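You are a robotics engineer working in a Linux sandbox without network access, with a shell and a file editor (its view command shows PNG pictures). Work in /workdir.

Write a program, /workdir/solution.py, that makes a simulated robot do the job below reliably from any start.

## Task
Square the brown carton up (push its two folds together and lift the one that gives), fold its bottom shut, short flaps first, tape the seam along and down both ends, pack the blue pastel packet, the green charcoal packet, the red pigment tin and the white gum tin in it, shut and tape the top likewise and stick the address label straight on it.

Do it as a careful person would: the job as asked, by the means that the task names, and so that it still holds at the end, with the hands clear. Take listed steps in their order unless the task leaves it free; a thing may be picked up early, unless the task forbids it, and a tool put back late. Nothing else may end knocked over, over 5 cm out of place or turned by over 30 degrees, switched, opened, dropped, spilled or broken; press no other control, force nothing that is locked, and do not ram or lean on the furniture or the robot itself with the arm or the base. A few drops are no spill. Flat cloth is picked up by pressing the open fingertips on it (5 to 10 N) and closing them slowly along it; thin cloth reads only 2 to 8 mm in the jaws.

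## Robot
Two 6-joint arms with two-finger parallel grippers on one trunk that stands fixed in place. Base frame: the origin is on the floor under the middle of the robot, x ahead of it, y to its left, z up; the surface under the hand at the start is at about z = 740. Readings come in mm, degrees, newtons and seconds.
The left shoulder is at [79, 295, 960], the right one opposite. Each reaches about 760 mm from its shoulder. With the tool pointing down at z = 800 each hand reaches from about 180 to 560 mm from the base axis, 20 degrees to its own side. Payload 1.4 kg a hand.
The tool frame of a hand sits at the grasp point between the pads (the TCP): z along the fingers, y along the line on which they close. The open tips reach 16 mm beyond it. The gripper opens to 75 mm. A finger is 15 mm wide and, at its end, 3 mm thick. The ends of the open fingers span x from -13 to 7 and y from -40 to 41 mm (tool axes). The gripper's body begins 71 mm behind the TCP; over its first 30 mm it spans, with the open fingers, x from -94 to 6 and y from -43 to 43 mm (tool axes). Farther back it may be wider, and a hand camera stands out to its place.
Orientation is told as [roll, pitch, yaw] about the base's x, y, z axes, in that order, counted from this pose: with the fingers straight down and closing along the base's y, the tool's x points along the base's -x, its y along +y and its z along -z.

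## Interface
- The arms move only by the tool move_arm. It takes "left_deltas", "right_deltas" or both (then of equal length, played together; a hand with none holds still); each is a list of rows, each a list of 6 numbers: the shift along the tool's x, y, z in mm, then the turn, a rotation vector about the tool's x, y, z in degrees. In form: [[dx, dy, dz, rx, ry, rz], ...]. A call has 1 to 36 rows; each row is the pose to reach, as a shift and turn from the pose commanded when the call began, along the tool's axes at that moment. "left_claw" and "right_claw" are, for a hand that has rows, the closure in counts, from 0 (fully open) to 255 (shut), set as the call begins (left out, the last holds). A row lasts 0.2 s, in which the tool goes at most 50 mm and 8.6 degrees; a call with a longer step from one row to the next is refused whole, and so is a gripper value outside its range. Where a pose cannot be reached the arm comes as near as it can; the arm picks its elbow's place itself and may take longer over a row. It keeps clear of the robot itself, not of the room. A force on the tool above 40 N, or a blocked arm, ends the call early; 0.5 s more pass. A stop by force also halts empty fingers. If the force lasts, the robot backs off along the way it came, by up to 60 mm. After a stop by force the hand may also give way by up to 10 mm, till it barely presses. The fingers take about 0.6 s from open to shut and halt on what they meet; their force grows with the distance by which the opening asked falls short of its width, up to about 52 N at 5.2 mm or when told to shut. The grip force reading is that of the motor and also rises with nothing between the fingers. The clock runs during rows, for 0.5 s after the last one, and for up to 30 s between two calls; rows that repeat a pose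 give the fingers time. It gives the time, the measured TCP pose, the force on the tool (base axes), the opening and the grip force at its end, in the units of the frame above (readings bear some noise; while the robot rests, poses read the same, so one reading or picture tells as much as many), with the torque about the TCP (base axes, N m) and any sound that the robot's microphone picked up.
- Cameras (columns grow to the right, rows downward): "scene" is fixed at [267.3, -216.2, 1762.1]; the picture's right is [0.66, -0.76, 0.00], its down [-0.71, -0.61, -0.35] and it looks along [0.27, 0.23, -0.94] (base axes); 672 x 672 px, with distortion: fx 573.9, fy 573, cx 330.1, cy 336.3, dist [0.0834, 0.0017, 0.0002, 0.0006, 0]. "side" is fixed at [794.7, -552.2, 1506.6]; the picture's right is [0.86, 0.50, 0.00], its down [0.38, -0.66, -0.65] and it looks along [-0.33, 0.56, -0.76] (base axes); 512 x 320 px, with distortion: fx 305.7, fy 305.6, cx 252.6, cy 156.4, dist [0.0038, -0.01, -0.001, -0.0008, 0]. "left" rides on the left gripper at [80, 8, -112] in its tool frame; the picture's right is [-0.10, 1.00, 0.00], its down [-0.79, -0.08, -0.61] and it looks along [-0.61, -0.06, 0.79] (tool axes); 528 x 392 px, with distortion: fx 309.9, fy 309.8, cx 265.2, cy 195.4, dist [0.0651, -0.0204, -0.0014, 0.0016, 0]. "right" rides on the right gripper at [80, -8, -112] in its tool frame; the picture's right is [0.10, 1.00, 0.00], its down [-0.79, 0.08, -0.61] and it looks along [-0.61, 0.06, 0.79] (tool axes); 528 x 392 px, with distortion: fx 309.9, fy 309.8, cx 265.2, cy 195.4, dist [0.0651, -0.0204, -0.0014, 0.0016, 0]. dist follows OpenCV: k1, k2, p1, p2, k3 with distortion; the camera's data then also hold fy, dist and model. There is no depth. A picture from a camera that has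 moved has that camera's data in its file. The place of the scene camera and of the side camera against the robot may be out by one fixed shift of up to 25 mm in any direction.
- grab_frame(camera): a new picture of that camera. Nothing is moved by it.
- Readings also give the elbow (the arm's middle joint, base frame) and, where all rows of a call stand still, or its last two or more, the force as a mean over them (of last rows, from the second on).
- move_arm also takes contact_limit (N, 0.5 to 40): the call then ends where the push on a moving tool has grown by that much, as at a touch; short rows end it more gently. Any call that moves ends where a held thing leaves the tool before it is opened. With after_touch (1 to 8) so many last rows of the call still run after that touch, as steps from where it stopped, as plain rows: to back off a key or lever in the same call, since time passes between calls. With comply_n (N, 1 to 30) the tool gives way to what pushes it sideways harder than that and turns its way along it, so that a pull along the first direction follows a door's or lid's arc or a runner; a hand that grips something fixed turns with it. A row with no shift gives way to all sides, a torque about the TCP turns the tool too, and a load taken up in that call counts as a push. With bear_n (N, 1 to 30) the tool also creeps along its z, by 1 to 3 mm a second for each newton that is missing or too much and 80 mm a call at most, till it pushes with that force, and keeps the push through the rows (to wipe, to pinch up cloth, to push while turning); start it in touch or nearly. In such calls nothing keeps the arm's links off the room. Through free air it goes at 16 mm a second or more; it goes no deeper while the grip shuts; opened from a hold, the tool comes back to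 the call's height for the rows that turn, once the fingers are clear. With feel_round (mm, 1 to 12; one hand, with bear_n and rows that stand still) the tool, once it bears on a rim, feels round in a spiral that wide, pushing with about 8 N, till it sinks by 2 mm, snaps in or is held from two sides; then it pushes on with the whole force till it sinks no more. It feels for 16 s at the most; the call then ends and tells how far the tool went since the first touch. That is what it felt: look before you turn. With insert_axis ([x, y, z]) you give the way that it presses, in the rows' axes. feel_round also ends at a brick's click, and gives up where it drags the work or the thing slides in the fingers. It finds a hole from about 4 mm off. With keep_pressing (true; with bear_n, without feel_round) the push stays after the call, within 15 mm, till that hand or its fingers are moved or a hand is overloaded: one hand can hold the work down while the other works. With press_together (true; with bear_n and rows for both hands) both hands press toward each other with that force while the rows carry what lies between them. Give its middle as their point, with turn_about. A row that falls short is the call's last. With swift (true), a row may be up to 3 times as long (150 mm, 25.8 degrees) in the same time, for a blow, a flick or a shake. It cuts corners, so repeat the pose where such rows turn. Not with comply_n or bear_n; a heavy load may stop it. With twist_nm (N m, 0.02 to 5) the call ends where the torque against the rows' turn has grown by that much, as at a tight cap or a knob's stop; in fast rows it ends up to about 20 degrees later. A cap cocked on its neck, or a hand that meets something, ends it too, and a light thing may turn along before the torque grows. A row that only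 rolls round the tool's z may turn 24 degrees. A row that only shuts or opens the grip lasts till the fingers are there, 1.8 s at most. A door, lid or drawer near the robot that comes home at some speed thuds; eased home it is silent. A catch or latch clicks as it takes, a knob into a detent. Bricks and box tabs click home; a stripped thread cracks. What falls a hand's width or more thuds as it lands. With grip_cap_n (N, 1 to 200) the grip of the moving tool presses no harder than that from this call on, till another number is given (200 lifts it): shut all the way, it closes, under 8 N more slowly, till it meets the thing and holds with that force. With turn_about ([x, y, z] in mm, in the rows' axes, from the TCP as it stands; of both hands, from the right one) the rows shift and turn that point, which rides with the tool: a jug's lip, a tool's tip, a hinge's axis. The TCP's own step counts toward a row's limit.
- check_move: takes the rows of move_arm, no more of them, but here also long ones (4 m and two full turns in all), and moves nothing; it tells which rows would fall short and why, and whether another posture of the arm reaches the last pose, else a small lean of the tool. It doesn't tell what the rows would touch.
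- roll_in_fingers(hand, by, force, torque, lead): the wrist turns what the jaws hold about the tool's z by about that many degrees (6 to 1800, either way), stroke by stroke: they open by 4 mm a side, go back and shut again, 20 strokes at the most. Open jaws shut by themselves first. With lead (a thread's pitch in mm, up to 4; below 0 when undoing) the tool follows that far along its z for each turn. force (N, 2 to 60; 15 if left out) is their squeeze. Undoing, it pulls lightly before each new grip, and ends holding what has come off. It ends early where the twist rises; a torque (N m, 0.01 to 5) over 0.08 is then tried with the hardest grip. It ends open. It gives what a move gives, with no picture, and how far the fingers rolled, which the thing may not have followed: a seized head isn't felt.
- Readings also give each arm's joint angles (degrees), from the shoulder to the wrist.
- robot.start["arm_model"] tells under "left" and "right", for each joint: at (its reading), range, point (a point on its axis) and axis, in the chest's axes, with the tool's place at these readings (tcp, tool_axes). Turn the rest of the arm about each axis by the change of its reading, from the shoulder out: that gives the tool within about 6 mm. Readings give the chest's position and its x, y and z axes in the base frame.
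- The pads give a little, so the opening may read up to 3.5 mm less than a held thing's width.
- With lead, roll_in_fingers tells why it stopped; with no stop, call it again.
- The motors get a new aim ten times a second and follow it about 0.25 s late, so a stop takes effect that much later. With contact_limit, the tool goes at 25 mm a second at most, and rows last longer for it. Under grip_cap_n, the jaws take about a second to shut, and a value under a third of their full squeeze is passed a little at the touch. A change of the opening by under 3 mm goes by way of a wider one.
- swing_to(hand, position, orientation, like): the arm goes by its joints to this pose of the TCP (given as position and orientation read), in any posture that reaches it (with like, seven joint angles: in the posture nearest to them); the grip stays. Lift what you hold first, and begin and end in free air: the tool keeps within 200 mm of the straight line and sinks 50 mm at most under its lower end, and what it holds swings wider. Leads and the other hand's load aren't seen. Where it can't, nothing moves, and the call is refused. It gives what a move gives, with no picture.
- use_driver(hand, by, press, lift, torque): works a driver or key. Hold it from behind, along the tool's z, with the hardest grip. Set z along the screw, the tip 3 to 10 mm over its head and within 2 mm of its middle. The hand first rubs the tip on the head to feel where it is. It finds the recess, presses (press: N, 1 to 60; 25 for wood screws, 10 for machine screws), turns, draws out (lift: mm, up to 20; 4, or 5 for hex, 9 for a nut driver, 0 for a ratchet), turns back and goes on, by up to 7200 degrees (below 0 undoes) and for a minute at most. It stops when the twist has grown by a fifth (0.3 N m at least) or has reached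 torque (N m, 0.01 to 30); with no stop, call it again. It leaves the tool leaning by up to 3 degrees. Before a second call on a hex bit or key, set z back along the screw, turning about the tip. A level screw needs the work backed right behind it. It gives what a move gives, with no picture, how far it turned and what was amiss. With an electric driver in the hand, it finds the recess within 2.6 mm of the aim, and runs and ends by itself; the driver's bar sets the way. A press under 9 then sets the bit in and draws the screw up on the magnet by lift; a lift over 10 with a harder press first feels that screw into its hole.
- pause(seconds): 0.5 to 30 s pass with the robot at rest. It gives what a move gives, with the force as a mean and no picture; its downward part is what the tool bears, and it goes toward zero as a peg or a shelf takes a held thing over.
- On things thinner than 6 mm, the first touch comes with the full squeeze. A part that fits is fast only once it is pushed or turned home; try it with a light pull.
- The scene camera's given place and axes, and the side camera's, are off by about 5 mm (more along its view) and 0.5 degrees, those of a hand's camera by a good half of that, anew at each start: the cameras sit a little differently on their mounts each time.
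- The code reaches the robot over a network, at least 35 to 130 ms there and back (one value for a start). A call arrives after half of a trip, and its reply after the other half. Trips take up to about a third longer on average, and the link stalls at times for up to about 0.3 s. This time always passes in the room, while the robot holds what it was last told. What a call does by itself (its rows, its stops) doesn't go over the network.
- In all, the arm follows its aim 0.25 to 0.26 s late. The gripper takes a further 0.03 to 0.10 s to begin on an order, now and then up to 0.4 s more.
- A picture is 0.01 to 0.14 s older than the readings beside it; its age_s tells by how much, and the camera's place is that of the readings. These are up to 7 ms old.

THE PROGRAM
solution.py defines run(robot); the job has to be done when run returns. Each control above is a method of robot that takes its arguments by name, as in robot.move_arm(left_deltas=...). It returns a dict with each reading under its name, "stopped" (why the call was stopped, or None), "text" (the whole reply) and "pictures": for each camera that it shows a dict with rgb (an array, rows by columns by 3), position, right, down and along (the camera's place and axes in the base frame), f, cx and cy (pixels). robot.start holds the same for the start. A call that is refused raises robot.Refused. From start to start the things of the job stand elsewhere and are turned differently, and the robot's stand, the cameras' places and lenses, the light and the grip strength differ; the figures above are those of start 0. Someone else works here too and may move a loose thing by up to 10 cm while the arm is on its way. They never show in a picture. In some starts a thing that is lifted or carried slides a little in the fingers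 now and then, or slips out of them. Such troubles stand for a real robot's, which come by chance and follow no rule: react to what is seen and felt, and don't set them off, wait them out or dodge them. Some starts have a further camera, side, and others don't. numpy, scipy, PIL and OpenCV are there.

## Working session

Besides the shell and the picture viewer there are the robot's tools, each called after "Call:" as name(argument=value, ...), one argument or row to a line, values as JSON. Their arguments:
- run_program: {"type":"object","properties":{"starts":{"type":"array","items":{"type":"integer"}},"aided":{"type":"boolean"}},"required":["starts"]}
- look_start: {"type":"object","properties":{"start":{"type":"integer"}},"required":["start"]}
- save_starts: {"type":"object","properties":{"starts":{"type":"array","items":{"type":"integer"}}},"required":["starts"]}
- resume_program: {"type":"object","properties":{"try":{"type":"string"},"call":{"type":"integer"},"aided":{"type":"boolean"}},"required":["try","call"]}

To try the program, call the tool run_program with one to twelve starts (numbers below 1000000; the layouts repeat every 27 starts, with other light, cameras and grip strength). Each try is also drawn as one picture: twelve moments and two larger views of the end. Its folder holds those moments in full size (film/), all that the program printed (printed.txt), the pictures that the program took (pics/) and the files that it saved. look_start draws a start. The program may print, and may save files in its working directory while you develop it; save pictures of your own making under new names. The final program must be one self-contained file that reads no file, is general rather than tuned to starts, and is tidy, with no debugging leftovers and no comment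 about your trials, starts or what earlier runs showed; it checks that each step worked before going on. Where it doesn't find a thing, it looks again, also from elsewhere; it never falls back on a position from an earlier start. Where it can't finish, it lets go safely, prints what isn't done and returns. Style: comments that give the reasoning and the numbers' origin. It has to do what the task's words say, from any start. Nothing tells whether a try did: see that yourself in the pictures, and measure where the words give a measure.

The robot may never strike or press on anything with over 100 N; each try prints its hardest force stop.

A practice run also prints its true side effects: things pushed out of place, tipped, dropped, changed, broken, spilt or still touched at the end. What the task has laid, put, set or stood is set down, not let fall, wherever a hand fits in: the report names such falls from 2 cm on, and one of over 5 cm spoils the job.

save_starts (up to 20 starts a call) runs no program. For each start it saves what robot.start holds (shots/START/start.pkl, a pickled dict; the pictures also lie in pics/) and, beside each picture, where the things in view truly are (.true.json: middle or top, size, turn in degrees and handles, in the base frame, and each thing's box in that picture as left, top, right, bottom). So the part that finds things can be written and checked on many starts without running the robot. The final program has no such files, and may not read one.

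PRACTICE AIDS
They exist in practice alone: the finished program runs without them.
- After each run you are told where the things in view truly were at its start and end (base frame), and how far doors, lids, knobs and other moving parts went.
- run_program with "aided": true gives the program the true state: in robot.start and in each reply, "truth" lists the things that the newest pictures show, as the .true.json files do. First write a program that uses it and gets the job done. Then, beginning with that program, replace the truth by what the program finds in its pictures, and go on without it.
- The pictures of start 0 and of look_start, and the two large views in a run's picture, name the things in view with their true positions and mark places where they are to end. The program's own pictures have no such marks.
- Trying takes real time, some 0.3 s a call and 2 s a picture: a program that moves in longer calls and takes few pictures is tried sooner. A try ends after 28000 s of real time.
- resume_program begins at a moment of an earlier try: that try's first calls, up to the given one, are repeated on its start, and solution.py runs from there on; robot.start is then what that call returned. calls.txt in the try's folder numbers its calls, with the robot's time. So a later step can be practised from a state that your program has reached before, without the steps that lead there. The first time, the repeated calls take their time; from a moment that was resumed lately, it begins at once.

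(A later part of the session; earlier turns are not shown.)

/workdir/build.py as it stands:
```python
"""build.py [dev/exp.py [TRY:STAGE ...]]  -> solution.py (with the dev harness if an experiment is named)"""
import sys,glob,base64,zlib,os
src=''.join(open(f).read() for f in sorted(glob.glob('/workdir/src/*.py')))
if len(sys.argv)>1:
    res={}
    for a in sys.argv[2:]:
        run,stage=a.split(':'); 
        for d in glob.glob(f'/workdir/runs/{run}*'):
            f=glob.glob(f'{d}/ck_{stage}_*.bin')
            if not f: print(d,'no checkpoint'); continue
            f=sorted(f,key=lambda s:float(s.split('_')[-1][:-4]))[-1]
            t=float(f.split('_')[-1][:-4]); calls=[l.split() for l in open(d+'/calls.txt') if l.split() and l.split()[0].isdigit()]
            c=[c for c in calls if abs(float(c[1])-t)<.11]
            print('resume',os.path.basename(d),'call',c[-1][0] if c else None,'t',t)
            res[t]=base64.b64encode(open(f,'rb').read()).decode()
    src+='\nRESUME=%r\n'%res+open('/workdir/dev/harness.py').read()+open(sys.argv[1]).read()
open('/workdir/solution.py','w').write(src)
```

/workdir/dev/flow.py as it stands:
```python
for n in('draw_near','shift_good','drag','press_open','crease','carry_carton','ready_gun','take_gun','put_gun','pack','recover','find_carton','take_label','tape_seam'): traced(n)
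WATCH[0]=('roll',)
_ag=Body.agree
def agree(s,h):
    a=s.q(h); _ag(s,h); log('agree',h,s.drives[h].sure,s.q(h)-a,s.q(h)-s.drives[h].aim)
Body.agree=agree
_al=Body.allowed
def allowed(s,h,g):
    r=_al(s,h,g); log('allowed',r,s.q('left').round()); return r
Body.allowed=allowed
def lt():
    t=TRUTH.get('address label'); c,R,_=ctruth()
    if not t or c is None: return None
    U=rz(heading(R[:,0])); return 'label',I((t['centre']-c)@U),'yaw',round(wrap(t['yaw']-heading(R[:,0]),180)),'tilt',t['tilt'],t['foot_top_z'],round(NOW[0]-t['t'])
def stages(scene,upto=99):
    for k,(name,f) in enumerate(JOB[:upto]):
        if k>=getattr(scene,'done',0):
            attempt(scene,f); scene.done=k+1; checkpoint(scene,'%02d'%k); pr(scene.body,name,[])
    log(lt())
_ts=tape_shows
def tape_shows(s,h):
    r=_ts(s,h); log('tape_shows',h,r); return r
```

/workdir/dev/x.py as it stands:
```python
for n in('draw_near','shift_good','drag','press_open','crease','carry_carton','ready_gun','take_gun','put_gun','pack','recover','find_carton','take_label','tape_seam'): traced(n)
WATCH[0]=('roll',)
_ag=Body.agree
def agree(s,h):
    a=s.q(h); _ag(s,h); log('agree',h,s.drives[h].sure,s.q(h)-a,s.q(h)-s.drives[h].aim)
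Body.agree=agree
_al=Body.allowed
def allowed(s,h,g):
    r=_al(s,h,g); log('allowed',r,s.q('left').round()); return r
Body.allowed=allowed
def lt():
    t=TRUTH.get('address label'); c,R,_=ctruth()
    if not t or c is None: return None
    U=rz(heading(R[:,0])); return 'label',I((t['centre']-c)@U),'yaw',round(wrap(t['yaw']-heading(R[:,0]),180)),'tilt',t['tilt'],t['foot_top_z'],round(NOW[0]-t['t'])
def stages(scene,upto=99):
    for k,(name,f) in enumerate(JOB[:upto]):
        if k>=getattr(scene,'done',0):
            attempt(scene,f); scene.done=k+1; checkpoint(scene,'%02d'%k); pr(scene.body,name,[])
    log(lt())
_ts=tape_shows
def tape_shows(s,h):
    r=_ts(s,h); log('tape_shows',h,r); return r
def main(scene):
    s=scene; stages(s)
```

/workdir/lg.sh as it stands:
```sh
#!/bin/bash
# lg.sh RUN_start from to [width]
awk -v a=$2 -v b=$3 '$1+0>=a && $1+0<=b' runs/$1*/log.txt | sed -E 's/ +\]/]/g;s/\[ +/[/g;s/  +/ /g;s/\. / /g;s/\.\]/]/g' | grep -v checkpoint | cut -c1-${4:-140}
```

```bash
cd /workdir; wc -l src/*; ls runs | tail -20; cat mk.sh
```

```text
    11 src/00_head.py
    96 src/10_geometry.py
   161 src/20_arm.py
    42 src/30_shapes.py
    73 src/35_things.py
   306 src/40_vision.py
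    68 src/45_finding.py
   382 src/50_motion.py
    58 src/55_choosing.py
   201 src/60_scene.py
    66 src/65_places.py
   193 src/70_goods.py
   171 src/75_opening.py
   142 src/80_folding.py
   128 src/85_gun.py
   179 src/87_taping.py
    62 src/90_packing.py
   174 src/92_label.py
   133 src/95_run.py
  2646 total
064_start19
064_start20
064_start21
064_start22
064_start23
064_start24
064_start25
064_start26
064_start5
065_start20
066_start20
067_start16
067_start18
067_start19
067_start20
067_start21
067_start22
067_start23
067_start5
068_start5
#!/bin/bash
# mk.sh 'main body' [RUN:stage...]
b="$1"; shift; (cat dev/flow.py; printf 'def main(scene):\n    s=scene; %s\n' "$b") > dev/x.py; python build.py dev/x.py "$@"
```

```bash
cd /workdir; cat src/80_folding.py
```

```text
# ---------------------------------------------------------------- moving and folding the standing carton

# How far from the middle of an end wall the fingertips may press: 13 mm are left to its edges.
TIP_FIELD = vec(WIDTH, HEIGHT) / 2 - 13
# How far from the walls they begin and end.
STAND_OFF = 22


def carrying_ways(scene, poses):
    """Places and orientations of the shut fingertips that go through the poses with the end walls, and their ease."""
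    thing, ways, scores = scene.things["carton"], {}, []
    rooms = [Room(scene.parts("carton") + thing.build(pose, thing.shape)) for pose in poses]
    # The carton can swing on the fingertips as on a spindle, and would topple on if it landed rolled too far.
    # So the hands roll only 72 % of the way, and they press where it hangs at that angle by its own weight.
    rolls = np.degrees(np.arccos(np.clip([pose[1][2] @ poses[0][1][2] for pose in poses], -1, 1)))
    frames = [pose[1] @ about(0, 0.28 * roll) for pose, roll in zip(poses, rolls)]
    volumes = [(part.shape.half.prod(), corners_of(part).mean(0)) for part in thing.parts()]
    centre = (np.average([middle for _, middle in volumes], 0, [volume for volume, _ in volumes]) - thing.place) @ thing.axes
    levels = (centre + np.outer(np.arange(50, -1, -2) * (rolls[-1] > 45), frames[-1][2]))[:, 1:]
    level = levels[np.argmax((np.abs(levels) < TIP_FIELD).all(1))]
    for hand in HANDS:
        own, score = cone(-SIDE[hand] * X, 70)
        places = [pose[0] + pose[1] @ vec(SIDE[hand] * (LENGTH / 2 + BOARD + 4), *level) for pose in poses]
        worst = np.zeros(len(own))
        for k, gap in [(0, STAND_OFF), (-1, STAND_OFF), *[(k, 0) for k in range(len(poses))]]:
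            able = np.isfinite(worst)
            worst[able] = np.minimum(worst[able], ease(scene.body.arms[hand], places[k] + SIDE[hand] * gap * frames[k][:, 0],
                                                       frames[k] @ own[able], rooms[k], touching=True))
        k = best_of(score + worst, f"press on the carton's {hand} end")
        ways[hand] = [(place, frame @ own[k]) for place, frame in zip(places, frames)]
        scores.append((score + worst)[k])
    return ways, min(scores)


def carry_carton(scene, poses, squeeze=6):
    """Take the carton through the poses, its end walls pressed between the hands."""
    body, thing = scene.body, scene.things["carton"]
    ways = carrying_ways(scene, poses)[0]

    def at(k, gap=0, push=0):
        inward = {hand: -SIDE[hand] * poses[k][1][:, 0] for hand in HANDS}
        return {hand: Goal(ways[hand][k][0] - gap * inward[hand], ways[hand][k][1], push * inward[hand]) for hand in HANDS}

    def follow(*stages, **options):
        body.move({hand: [stage[hand] for stage in stages] for hand in HANDS}, **options)

    body.travel(at(0, STAND_OFF), scene.room(), dict.fromkeys(HANDS, 0))
    scene.carton_doubts = [thing, Thing(thing.build, poses[-1], thing.shape)]
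    body.settle(*HANDS)
    follow(at(0, 6), at(0), at(0, 0, squeeze), rows=3)
    follow(*[at(k, 0, squeeze) for k in range(1, len(poses))], step=10, rows=3)
    scene.things["carton"] = scene.carton_doubts[-1]
    follow(at(-1), at(-1, 8), at(-1, STAND_OFF), rows=3)


def sliding_poses(thing, spot):
    axes = rz(heading(spot[1][:, 0]) - heading(thing.axes[:, 0])) @ thing.axes
    return list(zip(*poses_between(thing.pose, (vec(*spot[0][:2], thing.place[2]), axes), 4)))


def slide_to(scene, spot, within):
    """See that the standing carton is at the spot, to within so many mm at its ends."""
    for _ in range(3):
        poses = sliding_poses(scene.things["carton"], spot)
        if norm(carried(poses[0], FOOTPRINT) - carried(poses[-1], FOOTPRINT)).max() < within:
            return
        carry_carton(scene, poses)
        see_carton(scene, flaps=0)


def quarter_turn(thing, spot):
    """Poses in which the carton is lifted just clear of the table, rolled away from the robot, and set down at the spot."""
    corners = carried(inverse(thing.pose), outline_of(thing))
    # It is held still till it has stopped swinging, and then rolled down forward on its edge, which would jam if pushed.
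    rolls, clear = vec((0, 0), *[(roll, 20) for roll in range(0, 61, 15)], *[(70, 15)] * 4, (80, 8), (90, 0)).T
    axes = rz(rolls / 90 * wrap(heading(spot[1][:, 0]) - heading(thing.axes[:, 0]))) @ thing.axes @ about(0, -rolls)
    places = (thing.place + np.outer(ramp(rolls, 0, 70), spot[0] - thing.place)
              - np.outer(np.interp(rolls, [0, 70, 90], [0, 25, 0]), spot[1][:, 1]))
    return list(zip(np.c_[places[:, :2], TABLE + clear - (axes @ corners.T)[:, 2].min(1)], axes))


# How a pair of flaps is creased: which flap each hand takes, and at some of its angles the fingertips' distance
# from the hinge, the hand's lean, how far it may stray from that, and the push that such board needs.
# A crease springs back by over a third, so the short flaps go right in to the wall to lie level afterward.
Creasing = namedtuple("Creasing", "flaps angles radii leans spreads pushes")
SHORT = Creasing({"left": 3, "right": 1}, *vec((0, 64, 35, 45, 1.5), (25, 64, 35, 45, 2), (50, 64, 32, 45, 2.6),
                                               (75, 63, 28, 45, 3.1), (100, 61, 25, 40, 3.7), (125, 58, 20, 30, 4.2),
                                               (150, 58, 12, 22, 4.8), (162, 58, 8, 22, 5)).T)
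LONG = Creasing({"left": 2, "right": 0}, *vec(*[(angle, 64, 45, 70, 2 + angle / 13) for angle in range(0, 91, 15)]).T)


def folded(thing, creasing, angle):
    shape = thing.shape.copy()
    shape[TOP][list(creasing.flaps.values())] = angle
    return Thing(thing.build, thing.pose, shape)


def folding_ways(scene, creasing):
    """For each hand the places, orientations and pushing directions of its fingertips on its flap."""
    thing, ways = scene.things["carton"], {}
    for hand, k in creasing.flaps.items():
        frames = [folded(thing, creasing, angle).parts()[3 * k + 2].pose for angle in creasing.angles]
        inward = thing.parts()[3 * k].pose[1][:, 1]
        places = [frame[0] + frame[1] @ vec(0, -7, radius) for frame, radius in zip(frames, creasing.radii)]
        # The fingers may lie along the flap that they bend, so it is reckoned a little further on.
        rooms = [Room([*scene.parts("carton"), *folded(thing, creasing, angle + 6).parts(), fence(thing.place, inward)])
                 for angle in creasing.angles]
        cones = [cone(cs(lean)[1] * inward - cs(lean)[0] * Z, spread) for lean, spread in zip(creasing.leans, creasing.spreads)]
        ways[hand] = list(zip(places, steer(scene.body.arms[hand], places, rooms, cones), [frame[1][:, 1] for frame in frames]))
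    return ways


def crease(scene, creasing):
    """Bend two opposite flaps at once, so that the two pushes cancel, and hold them till the creases have set."""
    body, ways = scene.body, folding_ways(scene, creasing)
    angles, pushes = creasing.angles, creasing.pushes

    def at(k, push=0, gap=0):
        return {hand: Goal(way[k][0] - gap * way[k][2], way[k][1], push * way[k][2]) for hand, way in ways.items()}

    def follow(*stages, **options):
        body.move({hand: [stage[hand] for stage in stages] for hand in HANDS}, **options)

    # A flap may lean outward, or be bent part of the way already.
    least = scene.things["carton"].shape[TOP][list(creasing.flaps.values())].min()
    first = max(0, np.searchsorted(angles, least) - 1)
    body.travel(at(first, gap=20 + 1.2 * max(0, -least)), scene.room(), dict.fromkeys(HANDS, 0))
    body.settle(*HANDS)
    scene.carton_doubts = [folded(scene.things["carton"], creasing, angle) for angle in (0, 50, 95)]
    follow(at(first, gap=5), rows=3)
    extra = 0
    for k in [*range(first + 1, len(angles)), -1]:
        follow(at(k, pushes[k] + extra), rows=4)
        # The stiffness of the board is not known beforehand: what the hands lag behind is made up for.
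        extra += np.clip(0.15 * np.mean([(way[k][0] - body.pose(hand)[0]) @ way[k][2] for hand, way in ways.items()]), -2, 2)
    body.wait(5)
    rest = 0.62 * angles[-1]
    back = [k for k in range(len(angles) - 1)[::-1] if angles[k] > rest - 30]
    follow(*[at(k, 0.4 * pushes[k] * (angles[k] > rest + 10), 4) for k in back], at(back[-1], gap=25), rows=3)
    scene.things["carton"] = folded(scene.things["carton"], creasing, rest)
```

```bash
cd /workdir; cat src/75_opening.py
```

```text
# ---------------------------------------------------------------- making the carton up

# Where the fingertips press on the flat carton to slide it: on its two upper walls, well apart.
FLAT_TIPS = {"left": vec((-40, 20, 11)), "right": vec((190, 20, 13))}


def lay_out(scene):
    """Bring the flat carton to where both hands can get at its folds."""
    for _ in range(3):
        now, best = squaring_merit(scene, tuple(map(np.array, zip(scene.things["carton"].pose, scene.squaring_spot))))
        if now > best - 0.7:
            return
        drag(scene, "carton", FLAT_TIPS, scene.squaring_spot, 6)


def see_carton(scene, shift=10, corner=3, flaps=10, hands=HANDS, from_here=False):
    """Fit the carton to a picture from each of the hands, and to further ones if those leave a doubt."""
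    old, views = scene.things["carton"], []
    spread = np.r_[shift, shift, 0, 0, 0, shift / 2.5, corner, np.zeros(4), np.full(4, flaps)]
    points = outline_of(old)[::3]
    for count, hand in enumerate(3 * hands):
        stay = from_here and count < len(hands)
        views.append(scene.picture(hand) if stay else scene.look(hand, points, distances=(300, 480), unlike=views))
        if count + 1 >= len(hands):
            found = scene.eyes.fit(old, views, spread)
            if found.share > 0.5:
                scene.things["carton"], scene.carton_doubts = found, []
                return found
    scene.carton_doubts = scene.carton_doubts or [old]
    raise GiveUp("the carton was not seen as expected")


def find_carton(scene):
    """Find the carton anew after a mishap, in whichever of its possible states fits best."""
    guesses, views = [scene.things["carton"], *scene.carton_doubts], []
    points = np.vstack([outline_of(guess) for guess in guesses])
    low, high = points.min(0) - 50, points.max(0) + 30
    room = Room([*scene.parts("carton"), fixed(block(*np.c_[low, high].ravel()))])
    for hand in 2 * HANDS:
        scene.step_aside(*HANDS)
        for _ in range(2):
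            views.append(scene.look(hand, points[::len(points) // 24], room, distances=(350, 520), unlike=views))
        fits = []
        for guess in guesses:
            spread = np.r_[20, 20, 0, 0, 0, 8, 10, np.zeros(4), np.full(4, 15 * (guess.build is carton_parts))]
            nearby = next(candidates(scene.eyes, views, guess, np.arange(-32, 33, 8), scene.edges, scene.parts("carton")))[0]
            fits += [scene.eyes.fit(start, views, spread) for start in (guess, nearby)]
        found = max(fits, key=lambda fit: fit.share)
        if found.share > 0.5 and len(views) > 2:
            scene.things["carton"], scene.carton_doubts = found, []
            return
    raise GiveUp("the carton was not found")


# The push that turns the walls is great while they lie flat and falls as they rise: corner angles and newtons.
OPENING_PUSH = np.array([(0, 25), (10, 22), (20, 15), (30, 8), (45, 4), (60, 2), (75, 1), (108, 1), (114, 0)])
# Slid so far to the right, the carton stays clear of the feeder and within the right hand's reach as it leans over.
SLIDE = 110


def fold_goal(thing, hand, angle, slide=0, up=0, out=0, share=1):
    """Where a hand works on its fold of the lying carton at a corner angle, and its push."""
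    u, v, _ = thing.axes.T
    push = -SIDE[hand] * np.interp(angle, *OPENING_PUSH.T) * u
    if hand == "left":
        # It holds the left fold back till the wall above that begins to lean over it.
        along, height = np.interp(angle, [108, 120, 135], [-123, -193, -263]), np.interp(angle, [108, 120, 135], [3, 63, 133])
        lean, down = np.interp(angle, [85, 100], [35, 48]), np.interp(angle, [20, 35], [3, 1]) * (slide == 0)
        up += 12 * (slide > 0)
    else:
        # Leaning over the fold, the finger keeps it from riding up and off the tip.
        along, height = WIDTH * vec(*cs(angle)) + (115, np.interp(angle, [0, 10, 95, 135], [3, -10, -8, -14]))
        lean, down = np.interp(angle, [20, 85, 110, 135], [25, 10, 30, 35]), 2 * ramp(angle, 70, 100)
    # Once it is off the table, the right hand also points away from the robot, which eases its reach.
    forward = 20 * ramp(angle, 30, 75) * (hand == "right")
    return Goal(thing.place + (along + slide + SIDE[hand] * out) * u + (height + up) * Z,
                turn(v, -lean) @ axes_from(-Z, -v) @ about(1, -forward), share * (push - down * Z))


def squared(thing):
    """The lying carton as it comes to rest after it has been pressed open."""
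    return thing.changed(np.r_[0.85 * SLIDE * thing.axes[:, 0], 0, 0, 0, 88 - thing.shape[CORNER], np.zeros(8)])


def press_open(scene, widest):
    """Push the two folds together and lead the right one, which gives, up and over to the widest angle."""
    body, start = scene.body, scene.things["carton"].shape[CORNER] - FLAT_CORNER

    def goals(angle, **changes):
        return {hand: fold_goal(scene.things["carton"], hand, angle, **changes) for hand in HANDS}

    def follow(*stages):
        body.move({hand: [stage[hand] for stage in stages] for hand in HANDS}, rows=3)

    def lag():
        return sum(SIDE[hand] * (body.pose(hand)[0] - body.aim(hand).place) @ u for hand in HANDS)

    u = scene.things["carton"].axes[:, 0]
    scene.carton_doubts = [scene.things["carton"].changed(np.r_[share * SLIDE * u, 0, 0, 0, corner - start, np.zeros(8)])
                           for corner, share in ((0, 0), (25, 0), (55, 0), (85, 0.8))]
    body.travel(goals(start, up=70, out=17), scene.room(), dict.fromkeys(HANDS, 75))
    if not scene.confirm("carton", *HANDS):
        raise GiveUp("the carton was no longer in its place")
    body.move(goals(start, up=20, out=17, share=0), dict.fromkeys(HANDS, 0), step=12)
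    body.settle(*HANDS)
    # The fingertips feel for the table, so as to catch folds that are only 7 mm thick.
    body.move({hand: goal._replace(force=-2 * Z) for hand, goal in goals(start, out=17).items()}, rows=6)
    follow(goals(start, share=0.2), goals(start, share=0.6), goals(start))
    follow(*[goals(max(angle, start)) for angle in (10, 20, 30, 45, 60, 75, 85)])
    # A stiff carton is first lifted flat; the hands then lag, and press the harder till it gives.
    for share in (1, 4, 7, 10):
        if lag() > 40:
            follow(goals(85, share=share))
    if abs(lag()) > 45:
        raise GiveUp("the carton did not open between the fingertips")
    follow(*[goals(85, slide=slide) for slide in (1, SLIDE / 2, SLIDE)])
    follow(*[goals(angle, slide=SLIDE) for angle in (95, 108, 114, 120, (120 + widest) / 2, widest)])
    body.wait(4)
    body.move({"right": [goals(angle, slide=SLIDE, up=out / 2, out=out, share=0)["right"]
                         for angle, out in ((120, 0), (105, 5), (90, 15), (80, 50))]})
    scene.things["carton"] = squared(scene.things["carton"])


def standing(pose, corner, lower, upper):
    """The carton with an open or shut end on a table pose; lower and upper are the folds of short and long flaps."""
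    foot = HEIGHT / 2 + (FLAP if lower[1] == 0 else BOARD)
    return Thing(carton_parts, (pose[0] + foot * Z, pose[1]), np.r_[corner, lower[::-1] * 2, upper[::-1] * 2])


def swing_up(thing, spot, along, pitch):
    """Poses of the fingertips as they stand the lying carton on the spot, holding its flap 30 mm from the edge."""
    tilts, pivot = np.r_[0:91:10, 90], vec(0, HEIGHT / 2 + FLAP, 0)
    hinge = vec(WIDTH * cs(thing.shape[CORNER])[0] + along, -HEIGHT / 2, WIDTH + 1.5 * BOARD)
    # The wrist's range has them bend the flap out at first and in at the end, which about cancels.
    axes = about(0, -np.r_[np.linspace(pitch, 78, 10), 62]) @ axes_from(Y, X)
    tips = about(0, -tilts) @ (hinge - pivot) - (FLAP - 30) * axes[:, :, 2]
    # In the last pose they have let go and drawn back.
    tips[-1] = tips[-2] + 44 * Z
    # The edge that the carton turns on would jam if pushed, so it is drawn and lifted to its place in the first half.
    tips[:, 2] += np.interp(tilts, [10, 30, 50, 60, 80], [0, 8, 8, 4, 0])
    begin, end = chained(thing.pose, (pivot, np.eye(3))), chained(spot, (-(WIDTH / 2 + BOARD) * Y, np.eye(3)))
    places, axes = chained(stepped(begin, np.outer(ramp(tilts, 0, 50), pose_step(begin, end))), (tips, axes))
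    # In the first pose the open jaws stand off the flap's edge.
    before = places[0] - 38 * thing.axes[:, 1] + (11 - (FLAP - 30) * cs(pitch)[1]) * Z
    return np.vstack([before, places]), axes[np.r_[0, :len(axes)]]


def stand_up(scene):
    """Lift the squared carton by its upper near flap, so that it swings over and stands on its top flaps."""
    body, thing, room = scene.body, scene.things["carton"], scene.room("carton")
    choices, scores = [], []
    # It is set down as near to the folding spot as the right hand reaches.
    for right, along, pitch in zip(*grid(np.arange(0, 241, 20), np.arange(-60, 61, 30), [32, 40, 46])):
        spot = scene.folding_spot[0] - right * Y, scene.folding_spot[1]
        choices.append((spot, *swing_up(thing, spot, along, pitch)))
        scores.append(ease(body.arms["right"], *choices[-1][1:], room).min()
                      - right / 160 - pitch / 20 - (abs(along) > 30) - (pitch > 40))
    spot, places, axes = choices[best_of(scores, "lift the carton by its flap")[0]]
    body.travel({"left": ASIDE, "right": Goal(places[0], axes[0])}, scene.room(), {"right": 57})
    body.settle("right")
    body.move({"right": Goal(places[0] + 32 * thing.axes[:, 1] - 11 * Z)}, step=10)
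    body.move({"right": Goal(places[1])}, {"right": 0}, rows=6, grip_cap_n=200)
    if not 0.5 < body.opening("right") < 7:
        raise GiveUp("the flap to lift the carton by was missed")
    scene.carton_doubts = [thing, standing(spot, thing.shape[CORNER], (0, 0), (0, 0))]
    body.move({"right": map(Goal, places[2:-1], axes[2:-1])}, step=15)
    scene.things["carton"] = scene.carton_doubts[-1]
    body.grip("right", 45)
    body.move({"right": Goal(places[-1], axes[-1])}, step=15)
```

```bash
cd /workdir; cat src/95_run.py src/90_packing.py; cat dev/flow.py; cat src/35_things.py
```

```text
# ---------------------------------------------------------------- the job

def draw_back(scene):
    """End all pushes and raise the hands off the work; turning the shoulders up is possible from any posture."""
    body = scene.body
    with suppress(GiveUp):
        body.move({hand: Goal(*body.pose(hand)) for hand in HANDS}, rows=2)
    for hand in HANDS:
        if hand not in scene.in_hand:
            body.grip(hand, body.opening(hand) + 15)
    body.play({hand: (between(body.q(hand), body.q(hand) - vec(0, 16, -4, 0, 0, 0), 8).clip(*RANGE.T), np.zeros((8, 3)))
               for hand in HANDS})


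def recover(scene):
    """After a mishap: put back what the hands still hold, and find what they have lost or may have moved."""
    for hand in [hand for hand in scene.in_hand if not scene.holds(hand)]:
        scene.lost[hand] = scene.in_hand.pop(hand), scene.body.pose(hand)[0]
        scene.body.arms[hand].empty()
    draw_back(scene)
    for hand, held in list(scene.in_hand.items()):
        if held.name == "gun":
            put_gun_back(scene)
        elif held.name in GOODS:
            place, axes = chained(held.thing.pose, held.grasp)
            scene.body.travel({hand: Goal(place + 55 * Z, axes)}, scene.room())
            set_down(scene, hand, held.thing.pose)
    if scene.carton_doubts:
        find_carton(scene)
    for hand, (held, place) in list(scene.lost.items()):
        areas = [(hand, patch(*spot[:2], 250, 250)) for spot in (place, held.thing.place, place)]
        scene.body.grip(hand, 75)
        scene.hunt(held.name, [], areas + WHOLE_TABLE)
        del scene.lost[hand]


def attempt(scene, step, *details):
    """Do a step, and again after a mishap."""
    for count in range(4):
        try:
            if count:
                recover(scene)
            return step(scene, *details)
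        except (GiveUp, scene.body.robot.Refused) as mishap:
            if count == 3:
                raise GiveUp(mishap) from None
            print(f"{mishap}; trying again")


def find_everything(scene):
    scene.things.clear()
    survey(scene)
    choose_places(scene)


def clear_the_table(scene):
    for name in sorted(GOODS, key=lambda name: norm(scene.things[name].place - shoulder("left"))):
        attempt(scene, park, name)


def square_up(scene):
    if scene.things["carton"].shape[CORNER] < 10:
        lay_out(scene)
    if scene.things["carton"].shape[CORNER] < 82:
        press_open(scene, 142)
        if see_carton(scene, 15, 8, 0).shape[CORNER] < 82:
            raise GiveUp("the carton sprang back")


def stand_carton(scene):
    if scene.things["carton"].build is lying_carton_parts:
        stand_up(scene)
        see_carton(scene, 15)


def fold_flaps(scene, creasing, least):
    crease(scene, creasing)
    if see_carton(scene).shape[TOP][list(creasing.flaps.values())].min() < least:
        raise GiveUp("a flap sprang back")


def fold_short_flaps(scene):
    slide_to(scene, scene.folding_spot, 100 if scene.turned_over else 45)
    fold_flaps(scene, SHORT, 70)


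def fold_long_flaps(scene):
    slide_to(scene, scene.taping_spots[scene.turned_over], 20)
    fold_flaps(scene, LONG, 35)


def tape_shut(scene):
    slide_to(scene, scene.taping_spots[scene.turned_over], 35)
    tape_seam(scene)
    flaps = see_carton(scene, flaps=4).shape[TOP]
    if flaps[::2].min() < 70 or not all(tape_shows(scene, hand) for hand in HANDS):
        raise GiveUp("the tape does not show all along the seam and down both ends")
    scene.things["carton"].shape[TOP] = 90


def pack_goods(scene):
    for name in GOODS:
        if name not in scene.packed:
            slide_to(scene, scene.packing_spot, 25 if scene.packed else 15)
            attempt(scene, pack, name)


def return_gun(scene):
    shift_gun(scene, tuple(part[None] for part in scene.gun_home), 0)


JOB = [("find the things", find_everything), ("clear the table", clear_the_table), ("square the carton up", square_up),
       ("stand the carton up", stand_carton), ("fold the short bottom flaps", fold_short_flaps),
       ("fold the long bottom flaps", fold_long_flaps), ("tape the bottom", tape_shut), ("turn the carton over", turn_over),
       ("pack the goods", pack_goods), ("fold the short top flaps", fold_short_flaps),
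       ("fold the long top flaps", fold_long_flaps), ("tape the top", tape_shut), ("put the gun back", return_gun),
       ("lay the label on", lay_label), ("press the label on", press_label)]


def run(robot):
    scene = Scene(robot)
    for count, (_, step) in enumerate(JOB):
        try:
            attempt(scene, step)
        except GiveUp as mishap:
            print(f"Gave up, as {mishap}.  Not done: " + ", ".join(name for name, _ in JOB[count:]) + ".")
            with suppress(GiveUp, robot.Refused):
                recover(scene)
            return
    with suppress(GiveUp, robot.Refused):
        scene.step_aside(*HANDS)


# ---------------------------------------------------------------- packing

def turn_over(scene):
    """Stand the carton on its taped bottom at the packing spot, in two quarter turns."""
    while scene.things["carton"].axes[2, 2] > -0.5:
        slide_to(scene, scene.packing_spot, 40)
        carry_carton(scene, quarter_turn(scene.things["carton"], scene.packing_spot), 10)
        see_carton(scene, 10, 0, 0)
    carton = scene.things["carton"]
    spot = on_table(*carton.place[:2], heading(carton.axes[:, 0]))
    scene.things["carton"] = standing(spot, 180 - carton.shape[CORNER], (90, 90), (0, 0))
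    scene.turned_over = True


# How far across the carton each of the goods goes, and on what.  The gripper is 86 mm wide and 200 mm long, so it
# only gets down near the middle; the ends have to stay empty anyway, for the short flaps to be creased.
PACKING = {"blue packet": (33, None), "green packet": (-31, None),
           "red tin": (33, "blue packet"), "white tin": (-31, "green packet")}


def packed_pose(scene, name, grasp):
    """The pose of one of the goods in the carton, as the upright hand puts it there."""
    across, under = PACKING[name]
    place = vec(4, across, BOARD - HEIGHT / 2)
    if under:
        place[1:] = np.clip(scene.packed[under][1], across - 5, across + 5), place[2] + extent(under)[2]
    axes = DOWN @ grasp[1].T
    return chained(scene.things["carton"].pose, (place - (foot(name) @ axes.T)[:, 2].min() * Z, axes))


def way_in(arm, place, axes):
    """Goals from over the flaps down to a pose in the carton.  High up, the hand has to lean in order to reach."""
    top, way = TABLE + HEIGHT + FLAP + 55, []
    leans = turn(np.cross(place - shoulder(arm.hand), Z), np.arange(0, 36, 1.5)) @ axes
    for level in np.linspace(top, place[2] + 45, 4):
        margins = arm.joints(vec(*place[:2], level), leans)[1]
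        way.append(Goal(vec(*place[:2], level), leans[np.argmax(np.minimum(margins, 3))]))
    return way


def pack(scene, name):
    """Put one of the goods down in the open carton."""
    body, arm, lean = scene.body, scene.body.arms["left"], grasps(name)[1]
    park(scene, name)
    grasp = take(scene, "left", name, np.where(lean < 10, -(lean / 5) ** 2, -np.inf))
    body.move({"left": Goal(body.aim("left").place + 35 * Z)})
    body.travel({"left": way_in(arm, *chained(packed_pose(scene, name, grasp), grasp))[0]}, scene.room())
    scene.check_hold("left")
    see_carton(scene, 4, 0, 3, ("left",), from_here=True)
    pose = packed_pose(scene, name, grasp)
    way = way_in(arm, *chained(pose, grasp))
    body.travel({"left": way[0]}, scene.room())
    body.move({"left": way[1]}, step=15)
    body.settle("left")
    body.move({"left": way[2:]}, step=15)
    set_down(scene, "left", pose)
    body.move({"left": way[::-1]}, step=20)
    thing = scene.things.pop(name)
    found = scene.eyes.fit(thing, [scene.picture("left")], np.r_[5, 5, 4, 0, 0, 4 * ("packet" in name)])
    scene.packed[name] = carried(inverse(scene.things["carton"].pose), found.place)[0]
for n in('draw_near','shift_good','drag','press_open','crease','carry_carton','ready_gun','take_gun','put_gun','pack','recover','find_carton','take_label','tape_seam'): traced(n)
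WATCH[0]=('roll',)
_ag=Body.agree
def agree(s,h):
    a=s.q(h); _ag(s,h); log('agree',h,s.drives[h].sure,s.q(h)-a,s.q(h)-s.drives[h].aim)
Body.agree=agree
_al=Body.allowed
def allowed(s,h,g):
    r=_al(s,h,g); log('allowed',r,s.q('left').round()); return r
Body.allowed=allowed
def lt():
    t=TRUTH.get('address label'); c,R,_=ctruth()
    if not t or c is None: return None
    U=rz(heading(R[:,0])); return 'label',I((t['centre']-c)@U),'yaw',round(wrap(t['yaw']-heading(R[:,0]),180)),'tilt',t['tilt'],t['foot_top_z'],round(NOW[0]-t['t'])
def stages(scene,upto=99):
    for k,(name,f) in enumerate(JOB[:upto]):
        if k>=getattr(scene,'done',0):
            attempt(scene,f); scene.done=k+1; checkpoint(scene,'%02d'%k); pr(scene.body,name,[])
    log(lt())
_ts=tape_shows
def tape_shows(s,h):
    r=_ts(s,h); log('tape_shows',h,r); return r


# The carton's own axes: x along the long walls, y from the front wall to the back wall, z from the
# bottom to the top.  The sizes are inner ones, as the walls hinge at their inner faces.
LENGTH, WIDTH, HEIGHT, BOARD, FLAP = 240.0, 170.0, 101.0, 3.5, 86.0
FLAT_CORNER = 2.0


def carton_side(length, hinge, slit):
    half = length / 2
    return (block(-half, half, -BOARD / 2, BOARD / 2, -hinge, hinge), hinge,
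            block(slit - half, half - slit, -BOARD / 2, BOARD / 2, 0, FLAP))


# Front, right, back, left.  The short flaps hinge one board lower, so that the long ones lie on them.
SIDES = [carton_side(LENGTH, HEIGHT / 2, 4), carton_side(WIDTH, HEIGHT / 2 - BOARD, 3)] * 2
CORNER, BOTTOM, TOP = 0, slice(1, 5), slice(5, 9)


def carton_parts(pose, shape):
    """shape: the angle between the front and left walls, then the folds of the bottom and the top flaps."""
    corner = shape[CORNER]
    end = WIDTH / 2 * vec(*cs(corner), 0)
    walls = ((-end, 0), (LENGTH / 2 * X, corner), (end, 180), (-LENGTH / 2 * X, 180 + corner))
    parts = []
    for (middle, angle), (wall, hinge, flap), bottom, top in zip(walls, SIDES, shape[BOTTOM], shape[TOP]):
        R = rz(angle)
        frame = chained(pose, (middle - BOARD / 2 * R[:, 1], R))
        parts += [Part(wall, frame, "brown"),
                  Part(flap, chained(frame, (-hinge * Z, about(0, bottom + 180))), "brown"),
                  Part(flap, chained(frame, (hinge * Z, about(0, -top))), "brown")]
    return parts


def lying_carton_parts(pose, shape):
    """The carton on its front wall.  The pose is that wall's middle on the table, x toward the right fold."""
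    upright = chained(pose, (BOARD * Z, about(0, 90)))
    return carton_parts(chained(upright, (WIDTH / 2 * vec(*cs(shape[CORNER]), 0), np.eye(3))), shape)


def rigid(*pieces):
    """The build function of a thing made of fixed (shape, colour) pieces."""
    return lambda pose, shape: [Part(piece, pose, colour) for piece, colour in pieces]


# The goods, each from the middle of its foot; x runs along a packet.
GOODS = {"blue packet": rigid((block(-50, 50, -27, 27, 0, 24), "blue")),
         "green packet": rigid((block(-55, 55, -17, 17, 0, 22), "green")),
         "red tin": rigid((drum(0, 0, 24, 0, 42), None), (drum(0, 0, 23, 0, 29), "red"), (drum(0, 0, 24, 29, 41), "red"),
                          (drum(0, 0, 18.5, 41.8, 42.2), "white")),
         "white tin": rigid((drum(0, 0, 21, 0, 36), "pale"), (drum(0, 0, 21, 35.6, 36), "white"))}
# The tape gun, from the middle of its roller: x from the handle to the nose, z up as it lies on its side.
gun_parts = rigid((block(-295, -168, 23, 44, -14.5, 14.5), "red"), (drum(-107, 60.5, 54, -24, 24), "orange"),
                  (drum(-107, 60.5, 37, 24, 24.4), "red"), (drum(-107, 60.5, 37, -24.4, -24), "red"),
                  (drum(0, 0, 11, 25, 25.4), "black"), (drum(0, 0, 11, -25.4, -25), "black"),
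                  (block(-60, 12, -12, 30, -26, 26), None), (block(-185, -160, 40, 80, -29, -20), None))
GUN_HEIGHT = 29
# What shows only when the gun is held up: the steel plate on which it lies, and the tape round the roller.
gun_underside_parts = rigid((Prism([(-183, 15), (0, -6), (4, 2), (-75, 77), (-183, 77)], -29, -26), "pale"),
                            (Prism([(-53, 60), (-10.5, -6.5), (-5, -11.5), (3, -12), (10, -7), (12, 2)], -24, 24), "orange"))
# The label from its middle, and the feeder from the middle of its foot; y runs from the label's free end.
LABEL = block(-38, 38, -57, 57, -0.3, 0.3)
label_parts = rigid((LABEL, "white"))
# From close by, a label that fills the picture no longer looks whiter than the rest.
near_label_parts = rigid((LABEL, "pale"))
feeder_parts = rigid((block(-58, 58, -50, 58, 0, 74), "black"))
LABEL_ON_FEEDER = (vec(0, -26, 75), np.eye(3))
# The instruction card is found by a strip along its lower edge, from which it leans back by 30 degrees.
card_foot_parts = rigid((block(-210, 210, 0, 50, 0, 2), "white"))


def card_parts(pose, shape):
    return [Part(block(-215, 215, -3, 30, 0, 305), chained(pose, (ORIGIN, about(0, -30))), None)]
```

```bash
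cd /workdir; ./lg.sh 067_start22 1060 1170 220
```

```text
1061.7 fit 2 share 0.31 [448.6 -84 794] -36.9 moved [-20.7 -9 0] [91.8 90 90 90 90 37.2 96.3 28.8 98.2]
1061.7 fit 2 share 0.41 [415.9 -113.6 794] -37.2 moved [5.9 -5.6 0] [96.7 90 90 90 90 51.5 109.9 72 89.1]
1061.7 fit 2 share 0.29 [450.3 -84.6 794] -37.2 moved [-19 -9.6 0] [92.2 90 90 90 90 33.7 96.9 20.4 99.1]
1061.7 fit 2 share 0.00 [410 -108 794] -60.1 moved [0 0 0] [92 90 90 90 90 0 98.7 0 100.7]
1061.7 fit 2 share 0.00 [469.3 -75 794] -44.1 moved [0 0 0] [92 90 90 90 90 50 98.7 50 100.7]
1061.7 fit 2 share 0.00 [410 -108 794] -60.1 moved [0 0 0] [92 90 90 90 90 50 98.7 50 100.7]
1061.7 fit 2 share 0.00 [469.3 -75 794] -44.1 moved [0 0 0] [92 90 90 90 90 95 98.7 95 100.7]
1061.7 fit 2 share 0.00 [410 -108 794] -60.1 moved [0 0 0] [92 90 90 90 90 95 98.7 95 100.7]
1076.2 fit 4 share 0.29 [448.6 -84 794] -36.9 moved [-20.7 -9 0] [91.8 90 90 90 90 37.2 96.3 28.8 98.2]
1076.2 fit 4 share 0.61 [429.1 -116.7 794] -36.8 moved [11.1 -8.7 0] [92.1 90 90 90 90 51.2 96.7 85.6 99]
1076.2 fit 4 share 0.45 [437.3 -107.2 794] -36.9 moved [-32 -32.1 0] [91.2 90 90 90 90 32.5 97.2 9.9 99.1]
1076.2 fit 4 share 0.75 [429.5 -116.5 794] -36.8 moved [11.5 -8.5 0] [92.4 90 90 90 90 50.9 97.9 1.8 99.7]
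1076.2 fit 4 share 0.00 [469.3 -75 794] -44.1 moved [0 0 0] [92 90 90 90 90 50 98.7 50 100.7]
1076.2 fit 4 share 0.61 [429.1 -116.7 794] -36.8 moved [11.1 -8.7 0] [92.1 90 90 90 90 51.2 96.7 85.6 99]
1076.2 fit 4 share 0.00 [469.3 -75 794] -44.1 moved [0 0 0] [92 90 90 90 90 95 98.7 95 100.7]
1076.2 fit 4 share 0.60 [429.3 -116.5 794] -36.7 moved [11.3 -8.5 0] [92.2 90 90 90 90 51 96.7 82.6 98.9]
1076.2 > carry_carton
1104.3 fit 2 share 0.71 [466.6 -74.3 794] -48.3 moved [-13.4 -9.3 0] [92.2 90 90 90 90 50.9 97.9 1.8 99.7]
1104.3 > carry_carton
1128.4 fit 2 share 0.71 [468 -73 794] -48.0 moved [-12 -8 0] [92.2 90 90 90 90 50.9 97.9 1.8 99.7]
1128.4 > carry_carton
1154.7 fit 2 share 0.78 [467.3 -76.4 794] -48.9 moved [-12.7 -11.4 0] [92.4 90 90 90 90 50.9 97.9 1.8 99.7]
1154.7 > crease
```

```bash
cd /workdir; ./lg.sh 067_start22 960 1062 220;  ./lg.sh 067_start22 1154 1300 220 | head -50; cat runs/067_start22/printed.txt | tail -30 | cut -c1-250
```

```text
971.4 fit 2 share 0.58 [467.3 -75.8 794] -44.2 moved [-12.7 -10.8 0] [92.3 90 90 90 90 47.2 98.7 27.8 100.7]
971.4 > carry_carton
996.6 fit 2 share 0.60 [469.3 -75 794] -44.1 moved [-10.7 -10 0] [92 90 90 90 90 47.2 98.7 27.8 100.7]
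996.6 > crease
1026.5 fit 2 share 0.32 [470.5 -63.3 794] -36.8 moved [1.2 11.7 0] [89.9 90 90 90 90 75.8 96 72 97.3]
1029.7 fit 3 share 0.30 [459.3 -73.1 794] -36.9 moved [-10 1.9 0] [91 90 90 90 90 46.1 98 39.2 99.6]
1033.0 fit 4 share 0.26 [459.3 -73.1 794] -36.9 moved [-10 1.9 0] [91 90 90 90 90 46.1 98 39.2 99.6]
1036.2 fit 5 share 0.28 [459.3 -73.1 794] -36.9 moved [-10 1.9 0] [91 90 90 90 90 46.1 98 39.2 99.6]
1042.2 fit 6 share 0.25 [459.3 -73.1 794] -36.9 moved [-10 1.9 0] [91 90 90 90 90 46.1 98 39.2 99.6]
1042.2 > recover
1049.4 > find_carton
1061.7 fit 2 share 0.31 [448.6 -84 794] -36.9 moved [-20.7 -9 0] [91.8 90 90 90 90 37.2 96.3 28.8 98.2]
1061.7 fit 2 share 0.41 [415.9 -113.6 794] -37.2 moved [5.9 -5.6 0] [96.7 90 90 90 90 51.5 109.9 72 89.1]
1061.7 fit 2 share 0.29 [450.3 -84.6 794] -37.2 moved [-19 -9.6 0] [92.2 90 90 90 90 33.7 96.9 20.4 99.1]
1061.7 fit 2 share 0.00 [410 -108 794] -60.1 moved [0 0 0] [92 90 90 90 90 0 98.7 0 100.7]
1061.7 fit 2 share 0.00 [469.3 -75 794] -44.1 moved [0 0 0] [92 90 90 90 90 50 98.7 50 100.7]
1061.7 fit 2 share 0.00 [410 -108 794] -60.1 moved [0 0 0] [92 90 90 90 90 50 98.7 50 100.7]
1061.7 fit 2 share 0.00 [469.3 -75 794] -44.1 moved [0 0 0] [92 90 90 90 90 95 98.7 95 100.7]
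1061.7 fit 2 share 0.00 [410 -108 794] -60.1 moved [0 0 0] [92 90 90 90 90 95 98.7 95 100.7]
1154.7 fit 2 share 0.78 [467.3 -76.4 794] -48.9 moved [-12.7 -11.4 0] [92.4 90 90 90 90 50.9 97.9 1.8 99.7]
1154.7 > crease
1190.6 fit 2 share 0.00 [467.3 -76.4 794] -48.9 moved [0 0 0] [92.4 90 90 90 90 55.8 97.9 55.8 99.7]
1194.0 fit 3 share 0.00 [467.3 -76.4 794] -48.9 moved [0 0 0] [92.4 90 90 90 90 55.8 97.9 55.8 99.7]
1200.9 fit 4 share 0.00 [467.3 -76.4 794] -48.9 moved [0 0 0] [92.4 90 90 90 90 55.8 97.9 55.8 99.7]
1207.6 fit 5 share 0.25 [459.1 -78.5 794] -40.0 moved [-8.2 -2.1 0] [91.9 90 90 90 90 39.9 97.1 37.9 99.1]
1215.3 fit 6 share 0.23 [459.1 -78.5 794] -40.0 moved [-8.2 -2.1 0] [91.9 90 90 90 90 39.9 97.1 37.9 99.1]
1215.3 > recover
1222.2 > find_carton
1233.6 fit 2 share 0.00 [467.3 -76.4 794] -48.9 moved [0 0 0] [92.4 90 90 90 90 55.8 97.9 55.8 99.7]
1233.6 fit 2 share 0.58 [426 -123.4 794] -39.9 moved [-16 -39.4 0] [91.9 90 90 90 90 52.1 98 53.4 100.1]
1233.6 fit 2 share 0.00 [467.3 -76.4 794] -48.9 moved [0 0 0] [92.4 90 90 90 90 0 97.9 0 99.7]
1233.6 fit 2 share 0.57 [425 -122.5 794] -40.0 moved [-17 -42.5 0] [91.8 90 90 90 90 2.7 96.8 -0.2 99.1]
1233.6 fit 2 share 0.00 [467.3 -76.4 794] -48.9 moved [0 0 0] [92.4 90 90 90 90 50 97.9 50 99.7]
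1233.6 fit 2 share 0.60 [424.2 -123.4 794] -39.8 moved [-17.8 -39.4 0] [91.9 90 90 90 90 53.3 106.1 89.3 100.9]
1233.6 fit 2 share 0.00 [467.3 -76.4 794] -48.9 moved [0 0 0] [92.4 90 90 90 90 95 97.9 95 99.7]
1233.6 fit 2 share 0.56 [425.6 -122.6 794] -39.8 moved [-16.4 -38.6 0] [91.9 90 90 90 90 88.6 102.1 86.7 90.4]
1247.0 fit 4 share 0.61 [427.7 -119 794] -39.8 moved [-39.6 -42.6 0] [92.1 90 90 90 90 53 98.9 64.3 99.8]
1247.0 fit 4 share 0.67 [423.4 -121.2 794] -39.7 moved [29.4 30.8 0] [92 90 90 90 90 53.5 118.9 88.6 95.3]
1247.0 fit 4 share 0.38 [436.3 -106.5 794] -39.9 moved [-31 -30.1 0] [91.4 90 90 90 90 31 98.5 11 99.5]
1247.0 fit 4 share 0.42 [433.1 -127.9 794] -39.9 moved [-24.9 64.1 0] [97.1 90 90 90 90 -4.5 98.6 -0.9 91.4]
1247.0 fit 4 share 0.60 [427.9 -118.9 794] -39.8 moved [-39.5 -42.5 0] [92.1 90 90 90 90 52.9 98.8 54 99.6]
1247.0 fit 4 share 0.66 [423.9 -121.2 794] -39.7 moved [29.9 30.8 0] [92 90 90 90 90 53.3 110.4 88.6 93.7]
1247.0 fit 4 share 0.24 [476.1 -52.1 794] -39.7 moved [8.7 24.4 0] [91.6 90 90 90 90 86.7 113.7 88.6 106.4]
1247.0 fit 4 share 0.56 [424 -120.6 794] -39.8 moved [30 27.4 0] [91.9 90 90 90 90 82.6 111.4 87.9 96.6]
1247.0 > carry_carton
1276.0 fit 2 share 0.30 [474.8 -64.8 794] -48.2 moved [-5.2 0.2 0] [92.7 90 90 90 90 53.5 118.9 88.6 95.3]
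1281.8 fit 3 share 0.23 [474.8 -64.8 794] -48.2 moved [-5.2 0.2 0] [92.7 90 90 90 90 53.5 118.9 88.6 95.3]
1286.4 fit 4 share 0.22 [474.8 -64.8 794] -48.2 moved [-5.2 0.2 0] [92.7 90 90 90 90 53.5 118.9 88.6 95.3]
1291.8 fit 5 share 0.21 [474.8 -64.8 794] -48.2 moved [-5.2 0.2 0] [92.7 90 90 90 90 53.5 118.9 88.6 95.3]
1296.1 fit 6 share 0.20 [474.8 -64.8 794] -48.2 moved [-5.2 0.2 0] [92.7 90 90 90 90 53.5 118.9 88.6 95.3]
1296.1 attempt:2559 < stages:2770 < main:2776 < run:2693
a flap sprang back; trying again
the carton was not seen as expected; trying again
the carton was not seen as expected; trying again
FAILED at 1296.1 <run_path>.GiveUp: the carton was not seen as expected
```

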